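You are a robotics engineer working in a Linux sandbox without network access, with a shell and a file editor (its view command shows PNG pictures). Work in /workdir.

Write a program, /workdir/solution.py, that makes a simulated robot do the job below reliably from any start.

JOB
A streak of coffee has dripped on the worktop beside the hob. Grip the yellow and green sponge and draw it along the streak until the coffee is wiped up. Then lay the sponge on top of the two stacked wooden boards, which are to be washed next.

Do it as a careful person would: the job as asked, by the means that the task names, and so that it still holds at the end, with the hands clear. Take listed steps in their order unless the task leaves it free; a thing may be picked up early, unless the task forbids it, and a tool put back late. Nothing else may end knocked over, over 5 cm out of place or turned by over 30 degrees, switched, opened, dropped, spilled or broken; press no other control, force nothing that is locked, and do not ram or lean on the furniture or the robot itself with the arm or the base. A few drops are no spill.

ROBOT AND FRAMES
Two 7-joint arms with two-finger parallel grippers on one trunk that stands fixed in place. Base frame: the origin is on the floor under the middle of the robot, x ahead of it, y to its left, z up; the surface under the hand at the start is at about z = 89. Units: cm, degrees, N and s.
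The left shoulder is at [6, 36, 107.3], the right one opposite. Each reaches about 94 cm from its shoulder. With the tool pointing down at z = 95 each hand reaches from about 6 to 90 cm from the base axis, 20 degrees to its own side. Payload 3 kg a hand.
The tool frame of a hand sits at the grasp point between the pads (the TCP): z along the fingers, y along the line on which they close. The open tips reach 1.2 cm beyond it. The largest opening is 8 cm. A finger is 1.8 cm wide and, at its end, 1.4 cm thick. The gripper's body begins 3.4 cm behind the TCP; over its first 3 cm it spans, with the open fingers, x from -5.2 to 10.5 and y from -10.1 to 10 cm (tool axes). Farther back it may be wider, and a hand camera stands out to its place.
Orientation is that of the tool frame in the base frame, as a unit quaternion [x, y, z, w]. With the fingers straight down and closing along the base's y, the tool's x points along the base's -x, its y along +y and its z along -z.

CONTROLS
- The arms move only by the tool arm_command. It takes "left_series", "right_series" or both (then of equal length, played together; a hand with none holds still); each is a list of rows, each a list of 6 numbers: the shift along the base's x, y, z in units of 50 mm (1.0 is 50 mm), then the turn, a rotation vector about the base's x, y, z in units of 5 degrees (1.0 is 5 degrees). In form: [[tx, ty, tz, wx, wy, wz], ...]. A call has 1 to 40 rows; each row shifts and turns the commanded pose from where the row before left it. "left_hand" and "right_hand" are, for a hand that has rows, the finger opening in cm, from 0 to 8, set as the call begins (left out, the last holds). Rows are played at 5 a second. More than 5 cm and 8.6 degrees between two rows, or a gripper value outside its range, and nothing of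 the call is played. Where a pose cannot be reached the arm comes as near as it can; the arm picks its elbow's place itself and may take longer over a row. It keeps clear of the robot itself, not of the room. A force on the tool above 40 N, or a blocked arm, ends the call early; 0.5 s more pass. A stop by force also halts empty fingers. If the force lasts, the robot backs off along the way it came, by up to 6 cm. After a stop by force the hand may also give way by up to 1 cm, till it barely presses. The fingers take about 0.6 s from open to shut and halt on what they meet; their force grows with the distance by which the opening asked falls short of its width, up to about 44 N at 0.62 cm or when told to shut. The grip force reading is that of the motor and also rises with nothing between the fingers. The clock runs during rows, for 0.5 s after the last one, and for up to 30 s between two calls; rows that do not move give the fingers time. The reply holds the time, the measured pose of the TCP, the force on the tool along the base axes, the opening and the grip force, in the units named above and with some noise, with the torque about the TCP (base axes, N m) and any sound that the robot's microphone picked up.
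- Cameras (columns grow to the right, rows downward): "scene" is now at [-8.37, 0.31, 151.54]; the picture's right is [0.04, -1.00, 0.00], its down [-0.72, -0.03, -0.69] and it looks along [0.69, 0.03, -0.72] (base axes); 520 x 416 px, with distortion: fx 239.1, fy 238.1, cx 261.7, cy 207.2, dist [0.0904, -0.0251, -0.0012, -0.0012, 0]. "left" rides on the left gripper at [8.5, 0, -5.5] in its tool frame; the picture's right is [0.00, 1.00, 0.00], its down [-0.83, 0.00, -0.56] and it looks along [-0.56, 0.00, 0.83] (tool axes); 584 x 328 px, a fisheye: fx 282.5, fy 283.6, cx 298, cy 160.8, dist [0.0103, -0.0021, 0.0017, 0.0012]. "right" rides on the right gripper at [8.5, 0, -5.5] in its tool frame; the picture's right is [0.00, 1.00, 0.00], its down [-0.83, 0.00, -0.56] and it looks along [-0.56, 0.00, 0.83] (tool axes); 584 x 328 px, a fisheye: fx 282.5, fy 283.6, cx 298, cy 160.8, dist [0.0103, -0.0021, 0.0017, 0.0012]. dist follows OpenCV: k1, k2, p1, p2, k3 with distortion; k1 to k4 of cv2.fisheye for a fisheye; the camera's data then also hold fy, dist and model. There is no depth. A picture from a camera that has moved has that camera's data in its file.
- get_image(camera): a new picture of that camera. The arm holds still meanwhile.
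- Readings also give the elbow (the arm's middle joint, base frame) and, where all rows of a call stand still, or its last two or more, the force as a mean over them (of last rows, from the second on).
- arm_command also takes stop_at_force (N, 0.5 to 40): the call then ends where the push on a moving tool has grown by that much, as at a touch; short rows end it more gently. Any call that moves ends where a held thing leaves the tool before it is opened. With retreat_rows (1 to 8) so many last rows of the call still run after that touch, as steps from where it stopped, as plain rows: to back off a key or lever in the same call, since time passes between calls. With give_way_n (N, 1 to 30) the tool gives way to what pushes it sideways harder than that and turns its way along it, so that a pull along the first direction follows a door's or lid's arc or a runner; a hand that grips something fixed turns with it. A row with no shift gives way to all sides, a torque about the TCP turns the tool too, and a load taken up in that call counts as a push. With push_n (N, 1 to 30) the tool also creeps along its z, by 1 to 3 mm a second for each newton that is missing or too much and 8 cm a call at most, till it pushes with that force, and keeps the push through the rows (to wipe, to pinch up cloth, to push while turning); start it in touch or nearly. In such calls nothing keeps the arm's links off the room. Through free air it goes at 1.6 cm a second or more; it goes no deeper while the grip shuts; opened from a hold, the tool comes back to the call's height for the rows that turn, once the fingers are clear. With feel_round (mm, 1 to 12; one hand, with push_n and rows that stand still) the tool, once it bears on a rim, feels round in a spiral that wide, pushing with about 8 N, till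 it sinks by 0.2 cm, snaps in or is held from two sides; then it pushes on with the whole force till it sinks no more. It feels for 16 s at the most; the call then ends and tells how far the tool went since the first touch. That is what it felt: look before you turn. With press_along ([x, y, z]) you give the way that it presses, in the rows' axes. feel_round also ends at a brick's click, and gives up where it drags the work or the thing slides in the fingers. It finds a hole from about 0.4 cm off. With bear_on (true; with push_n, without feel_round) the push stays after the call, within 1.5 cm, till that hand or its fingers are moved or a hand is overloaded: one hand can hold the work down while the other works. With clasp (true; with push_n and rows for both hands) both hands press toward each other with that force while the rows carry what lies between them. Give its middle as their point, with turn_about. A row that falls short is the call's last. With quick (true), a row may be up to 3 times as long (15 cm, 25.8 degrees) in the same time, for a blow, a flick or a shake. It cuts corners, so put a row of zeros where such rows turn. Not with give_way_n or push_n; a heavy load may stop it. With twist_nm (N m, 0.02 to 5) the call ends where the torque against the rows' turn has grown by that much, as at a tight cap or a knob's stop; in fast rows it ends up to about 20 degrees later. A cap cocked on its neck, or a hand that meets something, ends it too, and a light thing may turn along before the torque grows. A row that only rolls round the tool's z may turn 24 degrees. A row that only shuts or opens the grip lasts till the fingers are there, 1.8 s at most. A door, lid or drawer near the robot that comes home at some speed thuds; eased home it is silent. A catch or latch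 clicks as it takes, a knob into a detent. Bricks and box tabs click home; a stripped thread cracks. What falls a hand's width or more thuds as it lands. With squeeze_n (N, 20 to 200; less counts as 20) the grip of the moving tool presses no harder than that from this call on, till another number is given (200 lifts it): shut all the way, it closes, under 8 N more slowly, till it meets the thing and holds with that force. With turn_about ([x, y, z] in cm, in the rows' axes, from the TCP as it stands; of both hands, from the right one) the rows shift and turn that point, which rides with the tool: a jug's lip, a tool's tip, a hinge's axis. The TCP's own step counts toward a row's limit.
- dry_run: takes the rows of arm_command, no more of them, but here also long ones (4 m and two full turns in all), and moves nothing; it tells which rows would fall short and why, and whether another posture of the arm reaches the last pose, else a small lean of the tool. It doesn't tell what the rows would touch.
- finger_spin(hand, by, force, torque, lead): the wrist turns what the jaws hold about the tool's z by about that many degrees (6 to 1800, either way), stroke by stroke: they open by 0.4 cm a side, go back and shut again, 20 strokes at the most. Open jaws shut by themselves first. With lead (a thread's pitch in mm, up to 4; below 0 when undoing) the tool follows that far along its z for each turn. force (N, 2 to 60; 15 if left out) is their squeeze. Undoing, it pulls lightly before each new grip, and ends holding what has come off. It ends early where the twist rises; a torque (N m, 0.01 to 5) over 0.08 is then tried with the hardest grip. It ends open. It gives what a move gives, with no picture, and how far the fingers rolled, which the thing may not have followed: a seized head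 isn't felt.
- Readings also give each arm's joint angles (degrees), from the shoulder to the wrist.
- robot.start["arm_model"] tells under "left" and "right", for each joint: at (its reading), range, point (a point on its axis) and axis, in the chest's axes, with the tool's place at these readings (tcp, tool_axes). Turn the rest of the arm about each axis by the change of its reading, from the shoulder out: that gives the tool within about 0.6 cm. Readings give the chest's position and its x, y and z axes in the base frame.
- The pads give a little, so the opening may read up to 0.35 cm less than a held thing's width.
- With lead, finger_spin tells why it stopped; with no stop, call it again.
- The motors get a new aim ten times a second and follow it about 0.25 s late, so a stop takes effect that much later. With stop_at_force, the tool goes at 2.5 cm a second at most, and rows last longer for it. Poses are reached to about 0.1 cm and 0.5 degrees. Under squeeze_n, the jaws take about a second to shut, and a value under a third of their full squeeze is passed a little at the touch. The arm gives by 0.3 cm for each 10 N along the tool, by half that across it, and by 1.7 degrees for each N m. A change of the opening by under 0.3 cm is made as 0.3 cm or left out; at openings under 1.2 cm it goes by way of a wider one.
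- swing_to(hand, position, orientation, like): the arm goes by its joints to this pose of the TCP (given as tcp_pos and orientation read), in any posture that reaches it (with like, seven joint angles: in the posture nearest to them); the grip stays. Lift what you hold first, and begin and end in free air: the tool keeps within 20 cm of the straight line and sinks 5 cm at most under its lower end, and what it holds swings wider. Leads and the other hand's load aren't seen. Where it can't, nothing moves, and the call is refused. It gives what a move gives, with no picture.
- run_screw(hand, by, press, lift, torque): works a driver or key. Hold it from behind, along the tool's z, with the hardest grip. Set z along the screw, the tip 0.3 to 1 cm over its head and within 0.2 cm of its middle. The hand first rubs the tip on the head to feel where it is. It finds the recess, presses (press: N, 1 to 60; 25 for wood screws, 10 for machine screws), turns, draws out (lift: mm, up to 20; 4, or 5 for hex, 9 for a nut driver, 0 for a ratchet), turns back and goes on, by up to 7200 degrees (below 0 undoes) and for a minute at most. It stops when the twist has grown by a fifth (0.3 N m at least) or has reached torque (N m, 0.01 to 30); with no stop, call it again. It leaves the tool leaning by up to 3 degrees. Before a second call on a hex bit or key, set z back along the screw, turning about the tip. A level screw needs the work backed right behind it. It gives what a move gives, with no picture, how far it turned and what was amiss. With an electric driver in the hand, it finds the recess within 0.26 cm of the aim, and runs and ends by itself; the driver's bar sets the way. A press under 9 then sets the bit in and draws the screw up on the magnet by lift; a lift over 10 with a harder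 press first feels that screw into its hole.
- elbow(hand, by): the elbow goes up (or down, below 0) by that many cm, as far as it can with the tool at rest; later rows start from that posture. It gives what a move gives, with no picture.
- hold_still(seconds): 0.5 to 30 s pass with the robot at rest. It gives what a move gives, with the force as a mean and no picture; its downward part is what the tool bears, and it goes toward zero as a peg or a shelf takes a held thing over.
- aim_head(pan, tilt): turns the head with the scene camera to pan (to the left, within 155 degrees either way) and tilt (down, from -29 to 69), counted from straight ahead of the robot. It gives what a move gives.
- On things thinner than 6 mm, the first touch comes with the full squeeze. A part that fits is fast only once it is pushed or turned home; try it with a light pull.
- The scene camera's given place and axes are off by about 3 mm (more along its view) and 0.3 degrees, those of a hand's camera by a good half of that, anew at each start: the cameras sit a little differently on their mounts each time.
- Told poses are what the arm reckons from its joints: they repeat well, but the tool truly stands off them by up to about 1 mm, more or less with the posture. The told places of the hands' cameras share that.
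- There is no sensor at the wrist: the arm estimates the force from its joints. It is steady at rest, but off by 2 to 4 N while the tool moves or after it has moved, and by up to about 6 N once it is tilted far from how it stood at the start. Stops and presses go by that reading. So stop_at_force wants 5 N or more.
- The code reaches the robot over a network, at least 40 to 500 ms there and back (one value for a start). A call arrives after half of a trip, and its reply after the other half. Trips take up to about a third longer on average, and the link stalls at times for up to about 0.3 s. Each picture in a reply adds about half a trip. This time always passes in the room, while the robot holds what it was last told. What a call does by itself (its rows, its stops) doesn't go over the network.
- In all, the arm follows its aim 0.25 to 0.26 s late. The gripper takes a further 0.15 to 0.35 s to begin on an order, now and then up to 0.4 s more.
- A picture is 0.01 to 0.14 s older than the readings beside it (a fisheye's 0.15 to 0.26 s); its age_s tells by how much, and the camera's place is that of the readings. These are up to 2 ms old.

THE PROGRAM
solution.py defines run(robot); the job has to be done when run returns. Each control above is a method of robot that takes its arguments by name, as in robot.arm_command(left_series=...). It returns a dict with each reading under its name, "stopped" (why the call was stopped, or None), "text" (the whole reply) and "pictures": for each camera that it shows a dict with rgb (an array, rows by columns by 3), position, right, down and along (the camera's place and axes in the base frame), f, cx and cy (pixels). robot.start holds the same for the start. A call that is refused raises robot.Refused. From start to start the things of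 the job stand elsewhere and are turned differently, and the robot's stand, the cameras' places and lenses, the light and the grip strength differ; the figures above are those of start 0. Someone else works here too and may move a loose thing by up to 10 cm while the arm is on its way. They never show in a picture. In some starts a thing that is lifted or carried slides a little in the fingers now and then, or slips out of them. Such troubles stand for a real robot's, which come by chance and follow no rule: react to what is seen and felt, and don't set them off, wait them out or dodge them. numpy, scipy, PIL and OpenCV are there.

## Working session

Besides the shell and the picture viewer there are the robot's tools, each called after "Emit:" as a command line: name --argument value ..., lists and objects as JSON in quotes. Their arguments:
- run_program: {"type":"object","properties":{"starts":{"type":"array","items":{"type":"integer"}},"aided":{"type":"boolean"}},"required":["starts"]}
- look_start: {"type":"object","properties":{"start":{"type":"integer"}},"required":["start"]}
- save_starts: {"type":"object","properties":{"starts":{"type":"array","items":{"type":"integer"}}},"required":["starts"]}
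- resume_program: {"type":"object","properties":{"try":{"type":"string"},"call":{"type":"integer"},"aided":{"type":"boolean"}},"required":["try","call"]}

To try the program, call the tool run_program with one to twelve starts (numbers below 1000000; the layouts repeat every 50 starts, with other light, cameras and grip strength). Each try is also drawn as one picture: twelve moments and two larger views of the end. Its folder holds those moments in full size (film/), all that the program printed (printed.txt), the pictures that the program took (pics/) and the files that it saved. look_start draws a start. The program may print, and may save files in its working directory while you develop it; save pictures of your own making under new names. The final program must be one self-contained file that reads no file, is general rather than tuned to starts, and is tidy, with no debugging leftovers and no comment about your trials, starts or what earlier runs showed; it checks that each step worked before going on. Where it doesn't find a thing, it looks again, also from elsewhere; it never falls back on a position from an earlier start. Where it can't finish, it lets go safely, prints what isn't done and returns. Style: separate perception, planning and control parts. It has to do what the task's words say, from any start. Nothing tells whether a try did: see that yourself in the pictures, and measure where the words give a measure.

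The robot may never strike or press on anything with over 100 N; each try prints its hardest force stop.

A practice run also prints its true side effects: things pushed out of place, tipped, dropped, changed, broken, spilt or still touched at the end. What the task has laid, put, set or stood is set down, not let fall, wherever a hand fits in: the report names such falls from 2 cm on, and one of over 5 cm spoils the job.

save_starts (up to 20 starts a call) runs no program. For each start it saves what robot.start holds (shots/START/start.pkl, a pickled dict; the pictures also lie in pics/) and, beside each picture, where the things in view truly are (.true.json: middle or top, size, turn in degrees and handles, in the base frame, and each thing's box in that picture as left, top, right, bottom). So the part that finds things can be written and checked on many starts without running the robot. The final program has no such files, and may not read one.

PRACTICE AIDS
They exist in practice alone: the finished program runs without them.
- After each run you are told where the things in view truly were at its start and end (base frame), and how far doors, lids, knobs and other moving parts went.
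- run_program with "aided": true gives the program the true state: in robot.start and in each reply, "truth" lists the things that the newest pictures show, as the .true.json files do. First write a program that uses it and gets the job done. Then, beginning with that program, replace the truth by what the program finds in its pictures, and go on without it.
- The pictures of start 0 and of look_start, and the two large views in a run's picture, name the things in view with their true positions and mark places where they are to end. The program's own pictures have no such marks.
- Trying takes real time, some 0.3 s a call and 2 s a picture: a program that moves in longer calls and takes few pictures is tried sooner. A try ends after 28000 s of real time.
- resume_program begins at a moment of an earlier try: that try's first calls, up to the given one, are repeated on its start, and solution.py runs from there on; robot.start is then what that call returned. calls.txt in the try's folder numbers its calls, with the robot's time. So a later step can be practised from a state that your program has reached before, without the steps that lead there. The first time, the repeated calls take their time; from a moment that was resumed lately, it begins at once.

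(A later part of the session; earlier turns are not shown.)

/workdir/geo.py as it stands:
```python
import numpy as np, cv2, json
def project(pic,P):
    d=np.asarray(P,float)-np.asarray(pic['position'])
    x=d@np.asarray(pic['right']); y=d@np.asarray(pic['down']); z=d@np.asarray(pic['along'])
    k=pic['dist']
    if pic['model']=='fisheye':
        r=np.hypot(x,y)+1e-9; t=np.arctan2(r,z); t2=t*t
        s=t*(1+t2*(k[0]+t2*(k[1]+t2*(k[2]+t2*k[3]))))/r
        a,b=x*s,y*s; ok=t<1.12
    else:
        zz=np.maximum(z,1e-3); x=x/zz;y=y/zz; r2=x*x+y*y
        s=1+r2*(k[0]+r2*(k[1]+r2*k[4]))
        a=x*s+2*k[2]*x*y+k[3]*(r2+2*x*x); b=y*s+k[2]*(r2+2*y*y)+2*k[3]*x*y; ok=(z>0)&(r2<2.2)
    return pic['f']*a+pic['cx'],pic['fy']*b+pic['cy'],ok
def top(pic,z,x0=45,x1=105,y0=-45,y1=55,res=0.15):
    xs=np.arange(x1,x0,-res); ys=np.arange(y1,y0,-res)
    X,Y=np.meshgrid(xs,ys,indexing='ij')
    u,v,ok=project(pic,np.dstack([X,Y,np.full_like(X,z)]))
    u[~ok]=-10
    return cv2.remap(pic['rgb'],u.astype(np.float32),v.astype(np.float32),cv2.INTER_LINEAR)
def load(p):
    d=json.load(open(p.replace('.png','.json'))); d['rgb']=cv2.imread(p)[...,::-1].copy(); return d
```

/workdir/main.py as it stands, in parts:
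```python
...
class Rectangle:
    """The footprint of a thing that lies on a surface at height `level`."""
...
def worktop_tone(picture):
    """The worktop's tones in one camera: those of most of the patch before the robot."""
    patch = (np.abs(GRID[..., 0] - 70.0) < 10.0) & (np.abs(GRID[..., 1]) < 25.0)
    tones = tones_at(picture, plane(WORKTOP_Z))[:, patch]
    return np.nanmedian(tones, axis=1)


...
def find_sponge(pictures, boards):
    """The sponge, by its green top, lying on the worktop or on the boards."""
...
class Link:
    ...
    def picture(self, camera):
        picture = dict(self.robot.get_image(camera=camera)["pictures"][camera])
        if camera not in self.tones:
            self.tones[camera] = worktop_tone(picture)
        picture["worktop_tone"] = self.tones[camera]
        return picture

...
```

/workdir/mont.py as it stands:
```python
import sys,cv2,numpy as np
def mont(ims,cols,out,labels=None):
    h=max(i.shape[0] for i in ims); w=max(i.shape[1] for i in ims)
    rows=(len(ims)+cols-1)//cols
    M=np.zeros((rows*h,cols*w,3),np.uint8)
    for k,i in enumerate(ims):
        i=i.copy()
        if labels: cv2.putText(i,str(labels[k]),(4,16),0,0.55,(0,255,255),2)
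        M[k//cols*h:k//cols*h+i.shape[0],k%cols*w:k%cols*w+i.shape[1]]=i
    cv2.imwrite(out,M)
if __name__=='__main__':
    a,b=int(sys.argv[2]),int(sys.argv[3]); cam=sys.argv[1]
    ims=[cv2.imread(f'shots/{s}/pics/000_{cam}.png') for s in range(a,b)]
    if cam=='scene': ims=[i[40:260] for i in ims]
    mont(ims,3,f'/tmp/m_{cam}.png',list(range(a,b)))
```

```bash
cd /workdir && python3 verify.py 013; for s in 32 36; do echo == $s; cat runs/013_start$s/calls.txt | tr '\n' ';' | sed 's/arm_command/a/g; s/get_image/IMG/g'; echo; ls runs/013_start$s/pics/*.png | xargs -n1 basename | tr '\n' ' '; echo; done
```

```text
013_start26 streak 37.0 cm2, tint before 1.267 after 0.001 Done: the coffee is wiped up and the sponge lies on the boards.
013_start27 streak 36.8 cm2, tint before 1.331 after 0.010 Done: the coffee is wiped up and the sponge lies on the boards.
013_start28 streak 36.4 cm2, tint before 1.187 after -0.001 Done: the coffee is wiped up and the sponge lies on the boards.
013_start29 streak 37.3 cm2, tint before 1.288 after 0.002 Done: the coffee is wiped up and the sponge lies on the boards.
013_start30 streak 36.5 cm2, tint before 1.487 after 0.001 Done: the coffee is wiped up and the sponge lies on the boards.
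013_start31 streak 30.5 cm2, tint before 1.626 after 0.003 Done: the coffee is wiped up and the sponge lies on the boards.
013_start32 streak 35.4 cm2, tint before 1.287 after -0.000 Setback: the sponge slipped out of the fingers. | Done: the coffee is wiped up and the sponge lies on the boards.
013_start33 streak 36.1 cm2, tint before 1.357 after 0.001 Done: the coffee is wiped up and the sponge lies on the boards.
013_start34 streak 36.6 cm2, tint before 1.382 after -0.000 Done: the coffee is wiped up and the sponge lies on the boards.
013_start35 streak 36.0 cm2, tint before 1.221 after -0.000 Done: the coffee is wiped up and the sponge lies on the boards.
013_start36 streak 36.7 cm2, tint before 1.394 after 0.001 Setback: the sponge slipped out of the fingers. | Done: the coffee is wiped up and the sponge lies on the boards.
013_start37 streak 36.5 cm2, tint before 1.238 after 0.002 Done: the coffee is wiped up and the sponge lies on the boards.
== 32
1 1.8 s a;2 3.3 s a;3 3.7 s IMG;4 4.4 s IMG;5 6.8 s aim_head;6 7.2 s IMG;7 9.0 s a;8 11.7 s a;9 12.1 s IMG;10 14.0 s a;11 14.4 s IMG;12 18.2 s a;13 21.2 s a;14 22.6 s a;15 23.0 s IMG;16 26.2 s a;17 28.2 s a;18 30.5 s a;19 32.6 s a;20 33.1 s IMG;21 37.5 s a;22 41.6 s a;23 42.1 s IMG;24 44.0 s a;25 44.4 s IMG;26 48.2 s a;27 50.6 s a;28 52.0 s a;29 52.6 s IMG;30 53.2 s IMG;31 55.1 s a;32 57.5 s a;33 59.5 s a;34 60.1 s IMG;35 61.8 s a;36 62.2 s IMG;37 64.3 s a;38 64.8 s IMG;39 68.5 s a;40 71.0 s a;41 72.4 s a;42 72.8 s IMG;43 73.5 s IMG;44 74.8 s a;45 76.7 s a;46 79.1 s a;47 83.7 s a;48 88.2 s a;49 92.6 s a;50 97.0 s a;51 101.4 s a;52 103.5 s a;53 103.9 s IMG;54 107.1 s a;55 111.1 s a;56 111.6 s IMG;57 112.2 s IMG;58 112.8 s IMG;59 117.5 s a;60 117.9 s IMG;61 119.3 s a;62 121.3 s a;63 123.6 s a;64 125.7 s a;65 127.6 s a;66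 128.0 s IMG;67 131.0 s a;
000_left.png 000_right.png 000_scene.png 003_left.png 004_right.png 007_scene.png 010_right.png 013_right.png 018_right.png 024_right.png 028_left.png 031_left.png 036_left.png 037_left.png 042_left.png 044_left.png 047_left.png 052_left.png 053_left.png 067_left.png 071_right.png 072_left.png 073_scene.png 075_left.png 083_left.png 
== 36
1 1.5 s a;2 2.6 s a;3 2.8 s IMG;4 3.1 s IMG;5 5.4 s aim_head;6 5.6 s IMG;7 8.0 s a;8 11.9 s a;9 12.2 s IMG;10 13.8 s a;11 14.1 s IMG;12 17.5 s a;13 19.6 s a;14 20.7 s a;15 23.1 s a;16 24.8 s a;17 25.0 s IMG;18 26.3 s a;19 26.5 s IMG;20 28.2 s a;21 28.4 s IMG;22 31.8 s a;23 34.3 s a;24 35.4 s a;25 35.6 s IMG;26 35.9 s IMG;27 38.2 s a;28 39.7 s a;29 41.8 s a;30 46.1 s a;31 50.2 s a;32 54.3 s a;33 59.0 s a;34 63.1 s a;35 65.1 s a;36 65.3 s IMG;37 68.1 s a;38 71.8 s a;39 72.0 s IMG;40 72.4 s IMG;41 72.7 s IMG;42 76.9 s a;43 77.1 s IMG;44 78.2 s a;45 80.1 s a;46 82.2 s a;47 84.1 s a;48 85.6 s a;49 85.8 s IMG;50 88.4 s a;
000_left.png 000_right.png 000_scene.png 003_left.png 004_right.png 007_scene.png 011_left.png 013_left.png 021_left.png 023_left.png 026_left.png 031_left.png 032_left.png 046_left.png 050_right.png 051_left.png 052_scene.png 054_left.png 062_left.png 
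```

View /tmp/a.png

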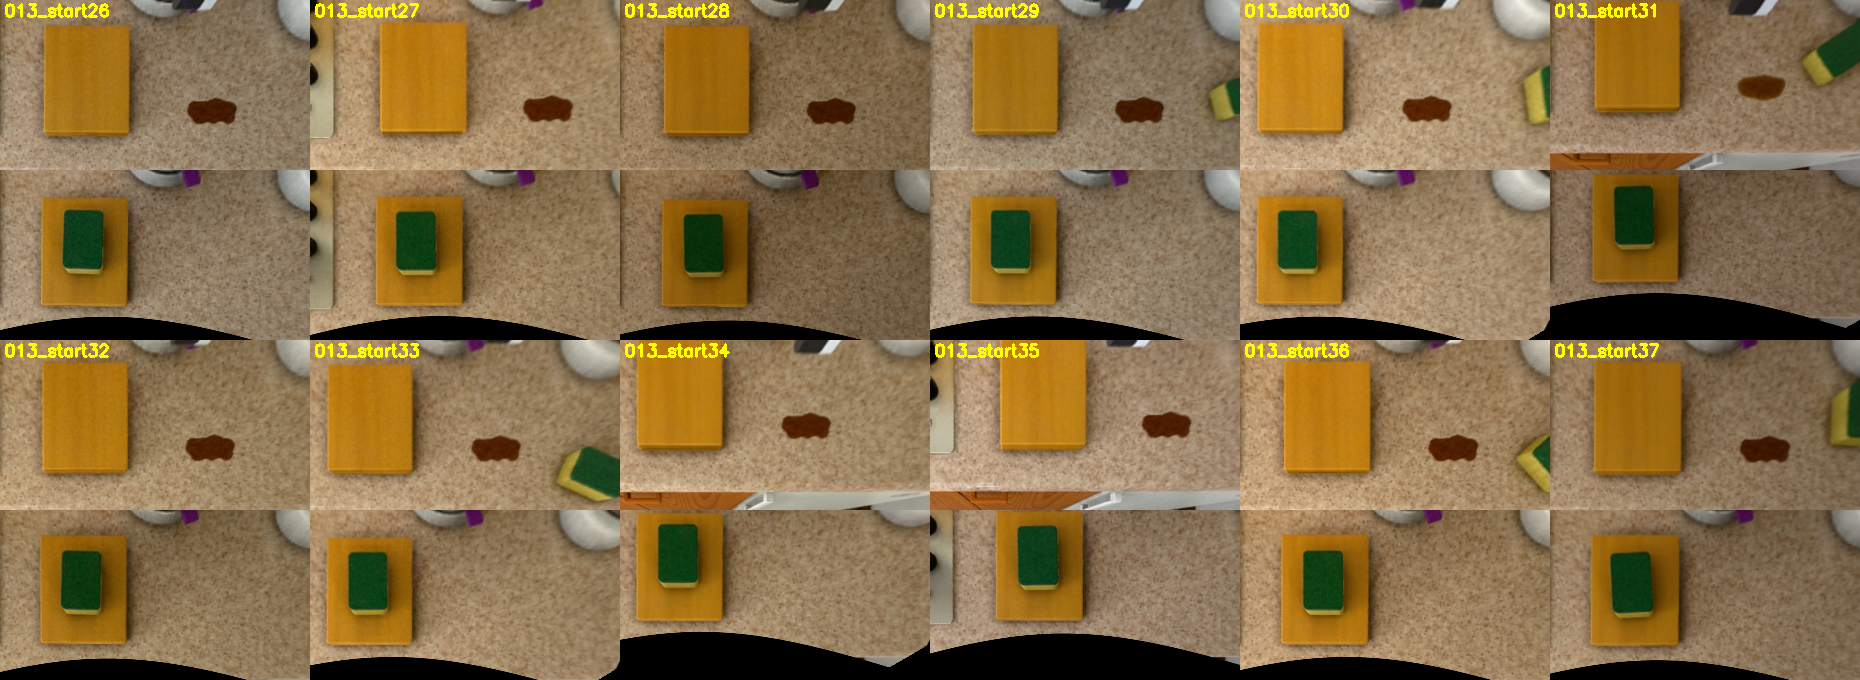

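```bash
cd /workdir && python3 - <<'EOF'
import cv2,json
from mont import mont
fs=['013_start32/pics/031_left','013_start32/pics/037_left','013_start32/pics/042_left','013_start36/pics/013_left','013_start36/pics/021_left','013_start36/pics/031_left']
ims=[cv2.imread(f'runs/{f}.png') for f in fs]
mont(ims,3,'/tmp/b.png',fs)
from geo import load
import main as m, numpy as np
for run,ks in (('013_start32',['031','042']),('013_start36',['013','021'])):
    t=m.worktop_tone(dict(load(f'runs/{run}/pics/003_left.png')))
    for k in ks:
        p=dict(load(f'runs/{run}/pics/{k}_left.png')); p['worktop_tone']=t
        s=m.find_sponge([p],m.Rectangle(np.array([73.,33.]),0.,m.BOARD_SIZE))
        print(run,k,np.round(s.centre,1),round(s.yaw,1),s.level)
EOF
cmp main.py solution.py && md5sum solution.py
```

```text
013_start32 031 [63.8 -4.5] 0.1 89.0
013_start32 042 [68.7 -0.9] -0.6 89.0
013_start36 013 [65.1 -9.7] 42.2 89.0
013_start36 021 [65.5 -9.6] 40.8 89.0
45de292cf3f3577ec83b1563019d6ecd  solution.py
```

View /tmp/b.png

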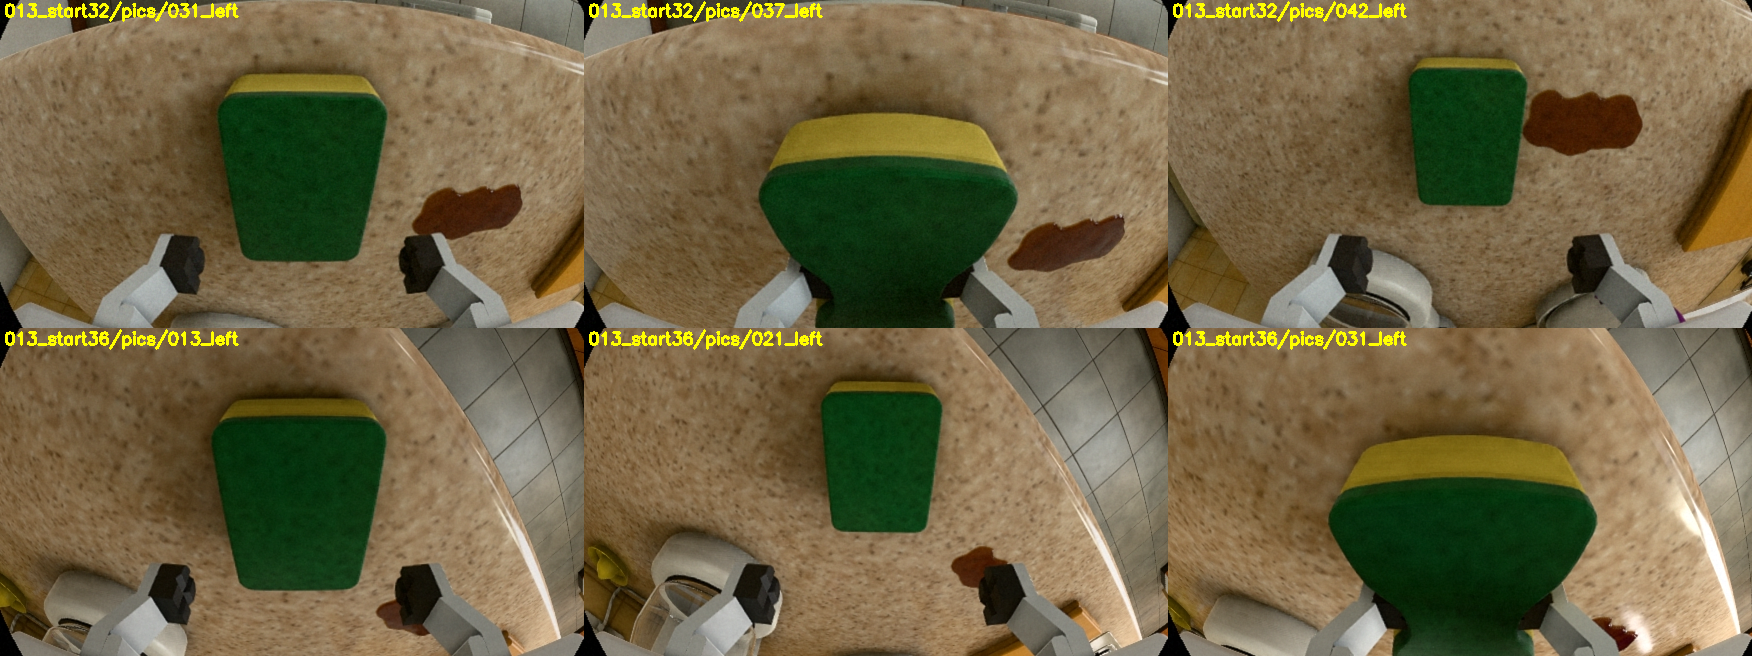

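Emit:
run_program --starts '[38,39,40,41,42,43,44,45,46,47,48,49]'

```text
start 38: the program ran to its end; ended at 103 s after 54 calls; force stops 0; side effects: none; picture: runs/014_start38/film.png
truly, at the start (base frame, cm): sponge middle [76.5, -4.4, 90.6]; wooden board middle [78.0, 33.0, 90.8], turned 180.0 degrees; coffee filter basket middle [94.6, -12.2, 113.2], turned to 0.0 degrees (shut 0.0, open 105.0); wooden board middle [78.0, 33.0, 89.6], turned 180.0 degrees; coffee jug middle [94.0, -10.4, 99.8], turned 106.0 degrees; ignition button middle [73.2, 55.2, 89.7], slid to -0.0 (shut 0.0, open 0.2); front right burner knob middle [79.5, 55.2, 90.5], turned to 0.0 degrees (shut 0.0, open 170.0); coffee maker tank lid middle [107.5, -9.4, 119.5], turned to -0.0 degrees (shut 0.0, open 100.0); coffee maker middle [99.8, -11.5, 104.5], turned -166.0 degrees; kettle switch middle [90.3, 14.2, 92.8], turned to 0.0 degrees (shut 0.0, open 14.0)
truly, at the end (base frame, cm): sponge middle [78.3, 33.1, 93.0]; wooden board middle [78.0, 33.0, 90.8], turned 180.0 degrees; ignition button middle [73.2, 55.2, 89.7], slid to -0.0 (shut 0.0, open 0.2); wooden board middle [78.0, 33.0, 89.6], turned 180.0 degrees; front right burner knob middle [79.5, 55.2, 90.5], turned to 0.0 degrees (shut 0.0, open 170.0); front left burner knob middle [86.5, 55.2, 90.5], turned to 0.0 degrees (shut 0.0, open 170.0)
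truly, parts that move: coffee filter basket turns from 0 (shut) to 105 (open) degrees: 0 at the start, 0 to 0 on the way, 0 at the end; ignition button slides from 0 (shut) to 2 (open) mm: -0 at the start, -0 to -0 on the way, -0 at the end; front right burner knob turns from 0 (shut) to 170 (open) degrees: 0 at the start, 0 to 0 on the way, 0 at the end; coffee maker tank lid turns from 0 (shut) to 100 (open) degrees: -0 at the start, -0 to -0 on the way, -0 at the end; kettle switch turns from 0 (shut) to 14 (open) degrees: 0 at the start, 0 to 0 on the way, 0 at the end; front left burner knob turns from 0 (shut) to 170 (open) degrees: 0 at the start, 0 to 0 on the way, 0 at the end; kettle lid turns from 0 (shut) to 82 (open) degrees: -0 at the start, -0 to -0 on the way, -0 at the end; coffee maker switch turns from -7 (shut) to 7 (open) degrees: -7 at the start, -7 to -7 on the way, -7 at the end
Done: the coffee is wiped up and the sponge lies on the boards.

start 39: the program ran to its end; ended at 108 s after 55 calls; force stops 0; side effects: none; picture: runs/014_start39/film.png
truly, at the start (base frame, cm): sponge middle [68.8, -35.8, 90.6]; wooden board middle [78.0, 28.0, 90.8], turned 180.0 degrees; coffee filter basket middle [94.6, -17.2, 113.2], turned to 0.0 degrees (shut 0.0, open 105.0); wooden board middle [78.0, 28.0, 89.6], turned 180.0 degrees; coffee jug middle [94.0, -15.4, 99.8], turned 106.0 degrees; kettle switch middle [90.3, 9.2, 92.8], turned to 0.0 degrees (shut 0.0, open 14.0); kettle lid middle [100.2, 12.5, 112.2], turned to -0.0 degrees (shut 0.0, open 82.0); kettle middle [97.4, 13.1, 101.4], turned 168.0 degrees; ignition button middle [73.2, 50.2, 89.7], slid to -0.0 (shut 0.0, open 0.2); coffee maker tank lid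 middle [107.5, -14.4, 119.5], turned to -0.0 degrees (shut 0.0, open 100.0); coffee maker middle [99.8, -16.5, 104.5], turned -166.0 degrees
truly, at the end (base frame, cm): sponge middle [78.7, 27.9, 93.0]; wooden board middle [78.0, 28.0, 90.8], turned 180.0 degrees; ignition button middle [73.2, 50.2, 89.7], slid to -0.0 (shut 0.0, open 0.2); front right burner knob middle [79.5, 50.2, 90.5], turned to 0.0 degrees (shut 0.0, open 170.0); wooden board middle [78.0, 28.0, 89.6], turned 180.0 degrees; front left burner knob middle [86.5, 50.2, 90.5], turned to 0.0 degrees (shut 0.0, open 170.0)
truly, parts that move: coffee filter basket turns from 0 (shut) to 105 (open) degrees: 0 at the start, 0 to 0 on the way, 0 at the end; kettle switch turns from 0 (shut) to 14 (open) degrees: 0 at the start, 0 to 0 on the way, 0 at the end; kettle lid turns from 0 (shut) to 82 (open) degrees: -0 at the start, -0 to -0 on the way, -0 at the end; ignition button slides from 0 (shut) to 2 (open) mm: -0 at the start, -0 to -0 on the way, -0 at the end; coffee maker tank lid turns from 0 (shut) to 100 (open) degrees: -0 at the start, -0 to -0 on the way, -0 at the end; front right burner knob turns from 0 (shut) to 170 (open) degrees: 0 at the start, 0 to 0 on the way, 0 at the end; front left burner knob turns from 0 (shut) to 170 (open) degrees: 0 at the start, 0 to 0 on the way, 0 at the end; back right burner knob turns from 0 (shut) to 170 (open) degrees: 0 at the start, 0 to 0 on the way, 0 at the end
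Done: the coffee is wiped up and the sponge lies on the boards.

start 40: the program ran to its end; ended at 105 s after 54 calls; force stops 0; side effects: none; picture: runs/014_start40/film.png
truly, at the start (base frame, cm): sponge middle [69.0, -21.2, 90.6]; wooden board middle [78.0, 38.0, 90.8], turned -180.0 degrees; wooden board middle [78.0, 38.0, 89.6], turned -180.0 degrees
truly, at the end (base frame, cm): sponge middle [77.8, 37.8, 93.0]; wooden board middle [78.0, 38.0, 90.8], turned -180.0 degrees; wooden board middle [78.0, 38.0, 89.6], turned 180.0 degrees; ignition button middle [73.2, 60.2, 89.7], slid to -0.0 (shut 0.0, open 0.2); front right burner knob middle [79.5, 60.2, 90.5], turned to 0.0 degrees (shut 0.0, open 170.0); front left burner knob middle [86.5, 60.2, 90.5], turned to 0.0 degrees (shut 0.0, open 170.0)
truly, parts that move: ignition button slides from 0 (shut) to 2 (open) mm: -0 at the start, -0 to -0 on the way, -0 at the end; kettle switch turns from 0 (shut) to 14 (open) degrees: 0 at the start, 0 to 0 on the way, 0 at the end; front right burner knob turns from 0 (shut) to 170 (open) degrees: 0 at the start, 0 to 0 on the way, 0 at the end; kettle lid turns from 0 (shut) to 82 (open) degrees: -0 at the start, -0 to -0 on the way, -0 at the end; front left burner knob turns from 0 (shut) to 170 (open) degrees: 0 at the start, 0 to 0 on the way, 0 at the end; coffee filter basket turns from 0 (shut) to 105 (open) degrees: 0 at the start, 0 to 0 on the way, 0 at the end; coffee maker tank lid turns from 0 (shut) to 100 (open) degrees: -0 at the start, -0 to -0 on the way, -0 at the end; back right burner knob turns from 0 (shut) to 170 (open) degrees: 0 at the start, 0 to 0 on the way, 0 at the end
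Done: the coffee is wiped up and the sponge lies on the boards.

start 41: the program ran to its end; ended at 90 s after 55 calls; force stops 0; side effects: none; picture: runs/014_start41/film.png
truly, at the start (base frame, cm): sponge middle [78.4, -5.1, 90.6]; wooden board middle [78.0, 33.0, 90.8], turned 180.0 degrees; coffee filter basket middle [94.6, -12.2, 113.2], turned to 0.0 degrees (shut 0.0, open 105.0); coffee jug middle [94.0, -10.4, 99.8], turned 106.0 degrees; wooden board middle [78.0, 33.0, 89.6], turned 180.0 degrees; ignition button middle [73.2, 55.2, 89.7], slid to -0.0 (shut 0.0, open 0.2); front right burner knob middle [79.5, 55.2, 90.5], turned to 0.0 degrees (shut 0.0, open 170.0); coffee maker middle [99.8, -11.5, 104.5], turned -166.0 degrees; coffee maker tank lid middle [107.5, -9.4, 119.5], turned to -0.0 degrees (shut 0.0, open 100.0); front left burner knob middle [86.5, 55.2, 90.5], turned to 0.0 degrees (shut 0.0, open 170.0)
truly, at the end (base frame, cm): sponge middle [77.9, 33.1, 93.0]; wooden board middle [78.0, 33.0, 90.8], turned 180.0 degrees; ignition button middle [73.2, 55.2, 89.7], slid to -0.0 (shut 0.0, open 0.2); wooden board middle [78.0, 33.0, 89.6], turned 180.0 degrees; front right burner knob middle [79.5, 55.2, 90.5], turned to 0.0 degrees (shut 0.0, open 170.0); front left burner knob middle [86.5, 55.2, 90.5], turned to 0.0 degrees (shut 0.0, open 170.0)
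truly, parts that move: coffee filter basket turns from 0 (shut) to 105 (open) degrees: 0 at the start, 0 to 0 on the way, 0 at the end; ignition button slides from 0 (shut) to 2 (open) mm: -0 at the start, -0 to -0 on the way, -0 at the end; front right burner knob turns from 0 (shut) to 170 (open) degrees: 0 at the start, 0 to 0 on the way, 0 at the end; coffee maker tank lid turns from 0 (shut) to 100 (open) degrees: -0 at the start, -0 to -0 on the way, -0 at the end; front left burner knob turns from 0 (shut) to 170 (open) degrees: 0 at the start, 0 to 0 on the way, 0 at the end; kettle switch turns from 0 (shut) to 14 (open) degrees: 0 at the start, 0 to 0 on the way, 0 at the end; kettle lid turns from 0 (shut) to 82 (open) degrees: -0 at the start, -0 to -0 on the way, -0 at the end; coffee maker switch turns from -7 (shut) to 7 (open) degrees: -7 at the start, -7 to -7 on the way, -7 at the end
Done: the coffee is wiped up and the sponge lies on the boards.

start 42: the program ran to its end; ended at 98 s after 60 calls; force stops 0; side effects: none; picture: runs/014_start42/film.png
truly, at the start (base frame, cm): sponge middle [64.7, -23.3, 90.6]; wooden board middle [73.0, 38.0, 90.8], turned -180.0 degrees; wooden board middle [73.0, 38.0, 89.6], turned -180.0 degrees; ignition button middle [68.2, 60.2, 89.7], slid to -0.0 (shut 0.0, open 0.2); kettle switch middle [85.3, 19.2, 92.8], turned to 0.0 degrees (shut 0.0, open 14.0); front right burner knob middle [74.5, 60.2, 90.5], turned to 0.0 degrees (shut 0.0, open 170.0); kettle lid middle [95.2, 22.5, 112.2], turned to -0.0 degrees (shut 0.0, open 82.0); kettle middle [92.4, 23.2, 101.4], turned 168.0 degrees; coffee filter basket middle [89.6, -7.2, 113.2], turned to 0.0 degrees (shut 0.0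, open 105.0); coffee jug middle [89.0, -5.4, 99.8], turned 106.0 degrees; front left burner knob middle [81.5, 60.2, 90.5], turned to 0.0 degrees (shut 0.0, open 170.0)
truly, at the end (base frame, cm): sponge middle [72.9, 37.9, 93.0]; wooden board middle [73.0, 38.0, 90.8], turned -180.0 degrees; wooden board middle [73.0, 38.0, 89.6], turned -180.0 degrees; ignition button middle [68.2, 60.2, 89.7], slid to -0.0 (shut 0.0, open 0.2); front right burner knob middle [74.5, 60.2, 90.5], turned to 0.0 degrees (shut 0.0, open 170.0); front left burner knob middle [81.5, 60.2, 90.5], turned to 0.0 degrees (shut 0.0, open 170.0); kettle switch middle [85.3, 19.2, 92.8], turned to 0.0 degrees (shut 0.0, open 14.0); kettle lid middle [95.2, 22.5, 112.2], turned to -0.0 degrees (shut 0.0, open 82.0); kettle middle [92.4, 23.2, 101.4], turned 168.0 degrees
truly, parts that move: ignition button slides from 0 (shut) to 2 (open) mm: -0 at the start, -0 to -0 on the way, -0 at the end; kettle switch turns from 0 (shut) to 14 (open) degrees: 0 at the start, 0 to 0 on the way, 0 at the end; front right burner knob turns from 0 (shut) to 170 (open) degrees: 0 at the start, 0 to 0 on the way, 0 at the end; kettle lid turns from 0 (shut) to 82 (open) degrees: -0 at the start, -0 to -0 on the way, -0 at the end; coffee filter basket turns from 0 (shut) to 105 (open) degrees: 0 at the start, 0 to 0 on the way, 0 at the end; front left burner knob turns from 0 (shut) to 170 (open) degrees: 0 at the start, 0 to 0 on the way, 0 at the end; coffee maker tank lid turns from 0 (shut) to 100 (open) degrees: -0 at the start, -0 to -0 on the way, -0 at the end; back right burner knob turns from 0 (shut) to 170 (open) degrees: 0 at the start, 0 to 0 on the way, 0 at the end
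Done: the coffee is wiped up and the sponge lies on the boards.

start 43: the program ran to its end; ended at 96 s after 54 calls; force stops 0; side effects: none; picture: runs/014_start43/film.png
truly, at the start (base frame, cm): sponge middle [66.6, -33.3, 90.6]; wooden board middle [73.0, 33.0, 90.8], turned -180.0 degrees; coffee filter basket middle [89.6, -12.2, 113.2], turned to 0.0 degrees (shut 0.0, open 105.0); coffee jug middle [89.0, -10.4, 99.8], turned 106.0 degrees; wooden board middle [73.0, 33.0, 89.6], turned -180.0 degrees; kettle switch middle [85.3, 14.2, 92.8], turned to 0.0 degrees (shut 0.0, open 14.0); coffee maker middle [94.8, -11.4, 104.5], turned -166.0 degrees
truly, at the end (base frame, cm): sponge middle [72.5, 32.8, 93.0]; wooden board middle [73.0, 33.0, 90.8], turned -180.0 degrees; wooden board middle [73.0, 33.0, 89.6], turned -180.0 degrees; ignition button middle [68.2, 55.2, 89.7], slid to -0.0 (shut 0.0, open 0.2); front right burner knob middle [74.5, 55.2, 90.5], turned to 0.0 degrees (shut 0.0, open 170.0); front left burner knob middle [81.5, 55.2, 90.5], turned to 0.0 degrees (shut 0.0, open 170.0); back right burner knob middle [88.5, 55.2, 90.5], turned to 0.0 degrees (shut 0.0, open 170.0); kettle switch middle [85.3, 14.2, 92.8], turned to 0.0 degrees (shut 0.0, open 14.0)
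truly, parts that move: coffee filter basket turns from 0 (shut) to 105 (open) degrees: 0 at the start, 0 to 0 on the way, 0 at the end; kettle switch turns from 0 (shut) to 14 (open) degrees: 0 at the start, 0 to 0 on the way, 0 at the end; ignition button slides from 0 (shut) to 2 (open) mm: -0 at the start, -0 to -0 on the way, -0 at the end; front right burner knob turns from 0 (shut) to 170 (open) degrees: 0 at the start, 0 to 0 on the way, 0 at the end; front left burner knob turns from 0 (shut) to 170 (open) degrees: 0 at the start, 0 to 0 on the way, 0 at the end; kettle lid turns from 0 (shut) to 82 (open) degrees: -0 at the start, -0 to -0 on the way, -0 at the end; back right burner knob turns from 0 (shut) to 170 (open) degrees: 0 at the start, 0 to 0 on the way, 0 at the end; coffee maker tank lid turns from 0 (shut) to 100 (open) degrees: -0 at the start, -0 to -0 on the way, -0 at the end
Done: the coffee is wiped up and the sponge lies on the boards.

start 44: the program ran to its end; ended at 116 s after 65 calls; force stops 0; side effects: none; picture: runs/014_start44/film.png
truly, at the start (base frame, cm): sponge middle [77.2, -26.8, 90.6]; wooden board middle [73.0, 38.0, 90.8], turned 180.0 degrees; coffee filter basket middle [89.6, -7.2, 113.2], turned to 0.0 degrees (shut 0.0, open 105.0); coffee jug middle [89.0, -5.4, 99.8], turned 106.0 degrees; coffee maker middle [94.8, -6.4, 104.5], turned -166.0 degrees; wooden board middle [73.0, 38.0, 89.6], turned 180.0 degrees; coffee maker tank lid middle [102.5, -4.4, 119.5], turned to -0.0 degrees (shut 0.0, open 100.0)
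truly, at the end (base frame, cm): sponge middle [73.6, 37.7, 93.0]; wooden board middle [73.0, 38.0, 90.8], turned 180.0 degrees; wooden board middle [73.0, 38.0, 89.6], turned 180.0 degrees; ignition button middle [68.2, 60.2, 89.7], slid to -0.0 (shut 0.0, open 0.2); front right burner knob middle [74.5, 60.2, 90.5], turned to 0.0 degrees (shut 0.0, open 170.0); front left burner knob middle [81.5, 60.2, 90.5], turned to 0.0 degrees (shut 0.0, open 170.0); kettle switch middle [85.3, 19.2, 92.8], turned to 0.0 degrees (shut 0.0, open 14.0); kettle lid middle [95.2, 22.5, 112.2], turned to -0.0 degrees (shut 0.0, open 82.0); kettle middle [92.4, 23.1, 101.4], turned 168.0 degrees
truly, parts that move: coffee filter basket turns from 0 (shut) to 105 (open) degrees: 0 at the start, 0 to 0 on the way, 0 at the end; coffee maker tank lid turns from 0 (shut) to 100 (open) degrees: -0 at the start, -0 to -0 on the way, -0 at the end; kettle switch turns from 0 (shut) to 14 (open) degrees: 0 at the start, 0 to 0 on the way, 0 at the end; kettle lid turns from 0 (shut) to 82 (open) degrees: -0 at the start, -0 to -0 on the way, -0 at the end; ignition button slides from 0 (shut) to 2 (open) mm: -0 at the start, -0 to -0 on the way, -0 at the end; front right burner knob turns from 0 (shut) to 170 (open) degrees: 0 at the start, 0 to 0 on the way, 0 at the end; front left burner knob turns from 0 (shut) to 170 (open) degrees: 0 at the start, 0 to 0 on the way, 0 at the end; back right burner knob turns from 0 (shut) to 170 (open) degrees: 0 at the start, 0 to 0 on the way, 0 at the end
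Done: the coffee is wiped up and the sponge lies on the boards.

start 45: the program ran to its end; ended at 104 s after 55 calls; force stops 0; side effects: none; picture: runs/014_start45/film.png
truly, at the start (base frame, cm): sponge middle [73.8, -15.7, 90.6]; wooden board middle [73.0, 33.0, 90.8], turned -180.0 degrees; wooden board middle [73.0, 33.0, 89.6], turned -180.0 degrees; coffee filter basket middle [89.6, -12.2, 113.2], turned to 0.0 degrees (shut 0.0, open 105.0); ignition button middle [68.2, 55.2, 89.7], slid to -0.0 (shut 0.0, open 0.2); coffee jug middle [89.0, -10.4, 99.8], turned 106.0 degrees; front right burner knob middle [74.5, 55.2, 90.5], turned to 0.0 degrees (shut 0.0, open 170.0); kettle switch middle [85.3, 14.2, 92.8], turned to 0.0 degrees (shut 0.0, open 14.0); kettle lid middle [95.2, 17.5, 112.2], turned to -0.0 degrees (shut 0.0, open 82.0); kettle middle [92.4, 18.2, 101.4], turned 168.0 degrees; front left burner knob middle [81.5, 55.2, 90.5], turned to 0.0 degrees (shut 0.0, open 170.0); back right burner knob middle [88.5, 55.2, 90.5], turned to 0.0 degrees (shut 0.0, open 170.0); coffee maker middle [94.8, -11.4, 104.5], turned -166.0 degrees; kettle base middle [95.5, 17.5, 90.1], turned 168.0 degrees
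truly, at the end (base frame, cm): sponge middle [72.9, 32.9, 93.0]; wooden board middle [73.0, 33.0, 90.8], turned 180.0 degrees; wooden board middle [73.0, 33.0, 89.6], turned 180.0 degrees; ignition button middle [68.2, 55.2, 89.7], slid to -0.0 (shut 0.0, open 0.2); front right burner knob middle [74.5, 55.2, 90.5], turned to 0.0 degrees (shut 0.0, open 170.0); front left burner knob middle [81.5, 55.2, 90.5], turned to 0.0 degrees (shut 0.0, open 170.0); back right burner knob middle [88.5, 55.2, 90.5], turned to 0.0 degrees (shut 0.0, open 170.0)
truly, parts that move: coffee filter basket turns from 0 (shut) to 105 (open) degrees: 0 at the start, 0 to 0 on the way, 0 at the end; ignition button slides from 0 (shut) to 2 (open) mm: -0 at the start, -0 to -0 on the way, -0 at the end; front right burner knob turns from 0 (shut) to 170 (open) degrees: 0 at the start, 0 to 0 on the way, 0 at the end; kettle switch turns from 0 (shut) to 14 (open) degrees: 0 at the start, 0 to 0 on the way, 0 at the end; kettle lid turns from 0 (shut) to 82 (open) degrees: -0 at the start, -0 to -0 on the way, -0 at the end; front left burner knob turns from 0 (shut) to 170 (open) degrees: 0 at the start, 0 to 0 on the way, 0 at the end; back right burner knob turns from 0 (shut) to 170 (open) degrees: 0 at the start, 0 to 0 on the way, 0 at the end; coffee maker tank lid turns from 0 (shut) to 100 (open) degrees: -0 at the start, -0 to -0 on the way, -0 at the end
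Done: the coffee is wiped up and the sponge lies on the boards.

start 46: the program ran to its end; ended at 82 s after 40 calls; force stops 0; side effects: none; picture: runs/014_start46/film.png
truly, at the start (base frame, cm): sponge middle [64.3, -10.1, 90.6]; wooden board middle [73.0, 28.0, 90.8], turned -180.0 degrees; wooden board middle [73.0, 28.0, 89.6], turned -180.0 degrees; ignition button middle [68.2, 50.2, 89.7], slid to -0.0 (shut 0.0, open 0.2); front right burner knob middle [74.5, 50.2, 90.5], turned to 0.0 degrees (shut 0.0, open 170.0); front left burner knob middle [81.5, 50.2, 90.5], turned to 0.0 degrees (shut 0.0, open 170.0); coffee filter basket middle [89.6, -17.2, 113.2], turned to 0.0 degrees (shut 0.0, open 105.0); kettle switch middle [85.3, 9.2, 92.8], turned to 0.0 degrees (shut 0.0, open 14.0); kettle middle [92.4, 13.2, 101.4], turned 168.0 degrees; coffee jug middle [89.0, -15.4, 99.8], turned 106.0 degrees; kettle lid middle [95.2, 12.5, 112.2], turned to -0.0 degrees (shut 0.0, open 82.0); back right burner knob middle [88.5, 50.2, 90.5], turned to 0.0 degrees (shut 0.0, open 170.0)
truly, at the end (base frame, cm): sponge middle [73.1, 27.9, 93.0]; wooden board middle [73.0, 28.0, 90.8], turned -180.0 degrees; ignition button middle [68.2, 50.2, 89.7], slid to -0.0 (shut 0.0, open 0.2); front right burner knob middle [74.5, 50.2, 90.5], turned to 0.0 degrees (shut 0.0, open 170.0); wooden board middle [73.0, 28.0, 89.6], turned -180.0 degrees; front left burner knob middle [81.5, 50.2, 90.5], turned to 0.0 degrees (shut 0.0, open 170.0); back right burner knob middle [88.5, 50.2, 90.5], turned to 0.0 degrees (shut 0.0, open 170.0); coffee filter basket middle [89.6, -17.2, 113.2], turned to 0.0 degrees (shut 0.0, open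 105.0)
truly, parts that move: ignition button slides from 0 (shut) to 2 (open) mm: -0 at the start, -0 to -0 on the way, -0 at the end; front right burner knob turns from 0 (shut) to 170 (open) degrees: 0 at the start, 0 to 0 on the way, 0 at the end; front left burner knob turns from 0 (shut) to 170 (open) degrees: 0 at the start, 0 to 0 on the way, 0 at the end; coffee filter basket turns from 0 (shut) to 105 (open) degrees: 0 at the start, 0 to 0 on the way, 0 at the end; kettle switch turns from 0 (shut) to 14 (open) degrees: 0 at the start, 0 to 0 on the way, 0 at the end; kettle lid turns from 0 (shut) to 82 (open) degrees: -0 at the start, -0 to -0 on the way, -0 at the end; back right burner knob turns from 0 (shut) to 170 (open) degrees: 0 at the start, 0 to 0 on the way, 0 at the end; coffee maker tank lid turns from 0 (shut) to 100 (open) degrees: -0 at the start, -0 to -0 on the way, -0 at the end
Done: the coffee is wiped up and the sponge lies on the boards.

start 47: the program ran to its end; ended at 71 s after 40 calls; force stops 0; side effects: none; picture: runs/014_start47/film.png
truly, at the start (base frame, cm): sponge middle [64.7, -0.3, 90.6]; wooden board middle [73.0, 38.0, 90.8], turned 180.0 degrees; coffee filter basket middle [89.6, -7.2, 113.2], turned to 0.0 degrees (shut 0.0, open 105.0); coffee jug middle [89.0, -5.4, 99.8], turned 106.0 degrees; ignition button middle [68.2, 60.2, 89.7], slid to -0.0 (shut 0.0, open 0.2); wooden board middle [73.0, 38.0, 89.6], turned 180.0 degrees; front right burner knob middle [74.5, 60.2, 90.5], turned to 0.0 degrees (shut 0.0, open 170.0); front left burner knob middle [81.5, 60.2, 90.5], turned to 0.0 degrees (shut 0.0, open 170.0)
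truly, at the end (base frame, cm): sponge middle [73.2, 37.6, 93.0]; wooden board middle [73.0, 38.0, 90.8], turned 180.0 degrees; wooden board middle [73.0, 38.0, 89.6], turned 180.0 degrees; ignition button middle [68.2, 60.2, 89.7], slid to -0.0 (shut 0.0, open 0.2); front right burner knob middle [74.5, 60.2, 90.5], turned to 0.0 degrees (shut 0.0, open 170.0); front left burner knob middle [81.5, 60.2, 90.5], turned to 0.0 degrees (shut 0.0, open 170.0); kettle switch middle [85.3, 19.2, 92.8], turned to 0.0 degrees (shut 0.0, open 14.0); kettle lid middle [95.2, 22.5, 112.2], turned to -0.0 degrees (shut 0.0, open 82.0); kettle middle [92.4, 23.1, 101.4], turned 168.0 degrees
truly, parts that move: coffee filter basket turns from 0 (shut) to 105 (open) degrees: 0 at the start, 0 to 0 on the way, 0 at the end; ignition button slides from 0 (shut) to 2 (open) mm: -0 at the start, -0 to -0 on the way, -0 at the end; front right burner knob turns from 0 (shut) to 170 (open) degrees: 0 at the start, 0 to 0 on the way, 0 at the end; front left burner knob turns from 0 (shut) to 170 (open) degrees: 0 at the start, 0 to 0 on the way, 0 at the end; kettle switch turns from 0 (shut) to 14 (open) degrees: 0 at the start, 0 to 0 on the way, 0 at the end; kettle lid turns from 0 (shut) to 82 (open) degrees: -0 at the start, -0 to -0 on the way, -0 at the end; coffee maker tank lid turns from 0 (shut) to 100 (open) degrees: -0 at the start, -0 to -0 on the way, -0 at the end; back right burner knob turns from 0 (shut) to 170 (open) degrees: 0 at the start, 0 to 0 on the way, 0 at the end
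Done: the coffee is wiped up and the sponge lies on the boards.

start 48: the program ran to its end; ended at 108 s after 54 calls; force stops 0; side effects: none; picture: runs/014_start48/film.png
truly, at the start (base frame, cm): sponge middle [70.0, -24.7, 90.6]; wooden board middle [73.0, 33.0, 90.8], turned 180.0 degrees; wooden board middle [73.0, 33.0, 89.6], turned 180.0 degrees; coffee filter basket middle [89.6, -12.2, 113.2], turned to 0.0 degrees (shut 0.0, open 105.0); ignition button middle [68.2, 55.2, 89.7], slid to -0.0 (shut 0.0, open 0.2); kettle switch middle [85.3, 14.2, 92.8], turned to 0.0 degrees (shut 0.0, open 14.0); kettle lid middle [95.2, 17.5, 112.2], turned to -0.0 degrees (shut 0.0, open 82.0); front right burner knob middle [74.5, 55.2, 90.5], turned to 0.0 degrees (shut 0.0, open 170.0); kettle middle [92.4, 18.1, 101.4], turned 168.0 degrees; front left burner knob middle [81.5, 55.2, 90.5], turned to 0.0 degrees (shut 0.0, open 170.0); coffee jug middle [89.0, -10.4, 99.8], turned 106.0 degrees; back right burner knob middle [88.5, 55.2, 90.5], turned to 0.0 degrees (shut 0.0, open 170.0); kettle base middle [95.5, 17.5, 90.1], turned 168.0 degrees
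truly, at the end (base frame, cm): sponge middle [72.4, 32.7, 93.0]; wooden board middle [73.0, 33.0, 90.8], turned 180.0 degrees; wooden board middle [73.0, 33.0, 89.6], turned 180.0 degrees; ignition button middle [68.2, 55.2, 89.7], slid to -0.0 (shut 0.0, open 0.2); front right burner knob middle [74.5, 55.2, 90.5], turned to 0.0 degrees (shut 0.0, open 170.0); front left burner knob middle [81.5, 55.2, 90.5], turned to 0.0 degrees (shut 0.0, open 170.0); back right burner knob middle [88.5, 55.2, 90.5], turned to 0.0 degrees (shut 0.0, open 170.0); kettle switch middle [85.3, 14.2, 92.8], turned to 0.0 degrees (shut 0.0, open 14.0)
truly, parts that move: coffee filter basket turns from 0 (shut) to 105 (open) degrees: 0 at the start, 0 to 0 on the way, 0 at the end; ignition button slides from 0 (shut) to 2 (open) mm: -0 at the start, -0 to -0 on the way, -0 at the end; kettle switch turns from 0 (shut) to 14 (open) degrees: 0 at the start, 0 to 0 on the way, 0 at the end; kettle lid turns from 0 (shut) to 82 (open) degrees: -0 at the start, -0 to -0 on the way, -0 at the end; front right burner knob turns from 0 (shut) to 170 (open) degrees: 0 at the start, 0 to 0 on the way, 0 at the end; front left burner knob turns from 0 (shut) to 170 (open) degrees: 0 at the start, 0 to 0 on the way, 0 at the end; back right burner knob turns from 0 (shut) to 170 (open) degrees: 0 at the start, 0 to 0 on the way, 0 at the end; coffee maker tank lid turns from 0 (shut) to 100 (open) degrees: -0 at the start, -0 to -0 on the way, -0 at the end
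Done: the coffee is wiped up and the sponge lies on the boards.

start 49: the program ran to its end; ended at 112 s after 66 calls; force stops 0; side effects: none; picture: runs/014_start49/film.png
truly, at the start (base frame, cm): sponge middle [72.1, -8.8, 90.6]; wooden board middle [73.0, 28.0, 90.8], turned 180.0 degrees; wooden board middle [73.0, 28.0, 89.6], turned 180.0 degrees; ignition button middle [68.2, 50.2, 89.7], slid to -0.0 (shut 0.0, open 0.2); coffee filter basket middle [89.6, -17.2, 113.2], turned to 0.0 degrees (shut 0.0, open 105.0); front right burner knob middle [74.5, 50.2, 90.5], turned to 0.0 degrees (shut 0.0, open 170.0); coffee jug middle [89.0, -15.4, 99.8], turned 106.0 degrees; front left burner knob middle [81.5, 50.2, 90.5], turned to 0.0 degrees (shut 0.0, open 170.0)
truly, at the end (base frame, cm): sponge middle [72.6, 27.6, 93.0]; wooden board middle [73.0, 28.0, 90.8], turned 180.0 degrees; ignition button middle [68.2, 50.2, 89.7], slid to -0.0 (shut 0.0, open 0.2); front right burner knob middle [74.5, 50.2, 90.5], turned to 0.0 degrees (shut 0.0, open 170.0); wooden board middle [73.0, 28.0, 89.6], turned 180.0 degrees; front left burner knob middle [81.5, 50.2, 90.5], turned to 0.0 degrees (shut 0.0, open 170.0); back right burner knob middle [88.5, 50.2, 90.5], turned to 0.0 degrees (shut 0.0, open 170.0); coffee filter basket middle [89.6, -17.2, 113.2], turned to 0.0 degrees (shut 0.0, open 105.0)
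truly, parts that move: ignition button slides from 0 (shut) to 2 (open) mm: -0 at the start, -0 to -0 on the way, -0 at the end; coffee filter basket turns from 0 (shut) to 105 (open) degrees: 0 at the start, 0 to 0 on the way, 0 at the end; front right burner knob turns from 0 (shut) to 170 (open) degrees: 0 at the start, 0 to 0 on the way, 0 at the end; front left burner knob turns from 0 (shut) to 170 (open) degrees: 0 at the start, 0 to 0 on the way, 0 at the end; coffee maker tank lid turns from 0 (shut) to 100 (open) degrees: -0 at the start, -0 to -0 on the way, -0 at the end; back right burner knob turns from 0 (shut) to 170 (open) degrees: 0 at the start, 0 to 0 on the way, 0 at the end; kettle lid turns from 0 (shut) to 82 (open) degrees: -0 at the start, -0 to -0 on the way, -0 at the end; kettle switch turns from 0 (shut) to 14 (open) degrees: 0 at the start, 0 to 0 on the way, 0 at the end
Done: the coffee is wiped up and the sponge lies on the boards.
```

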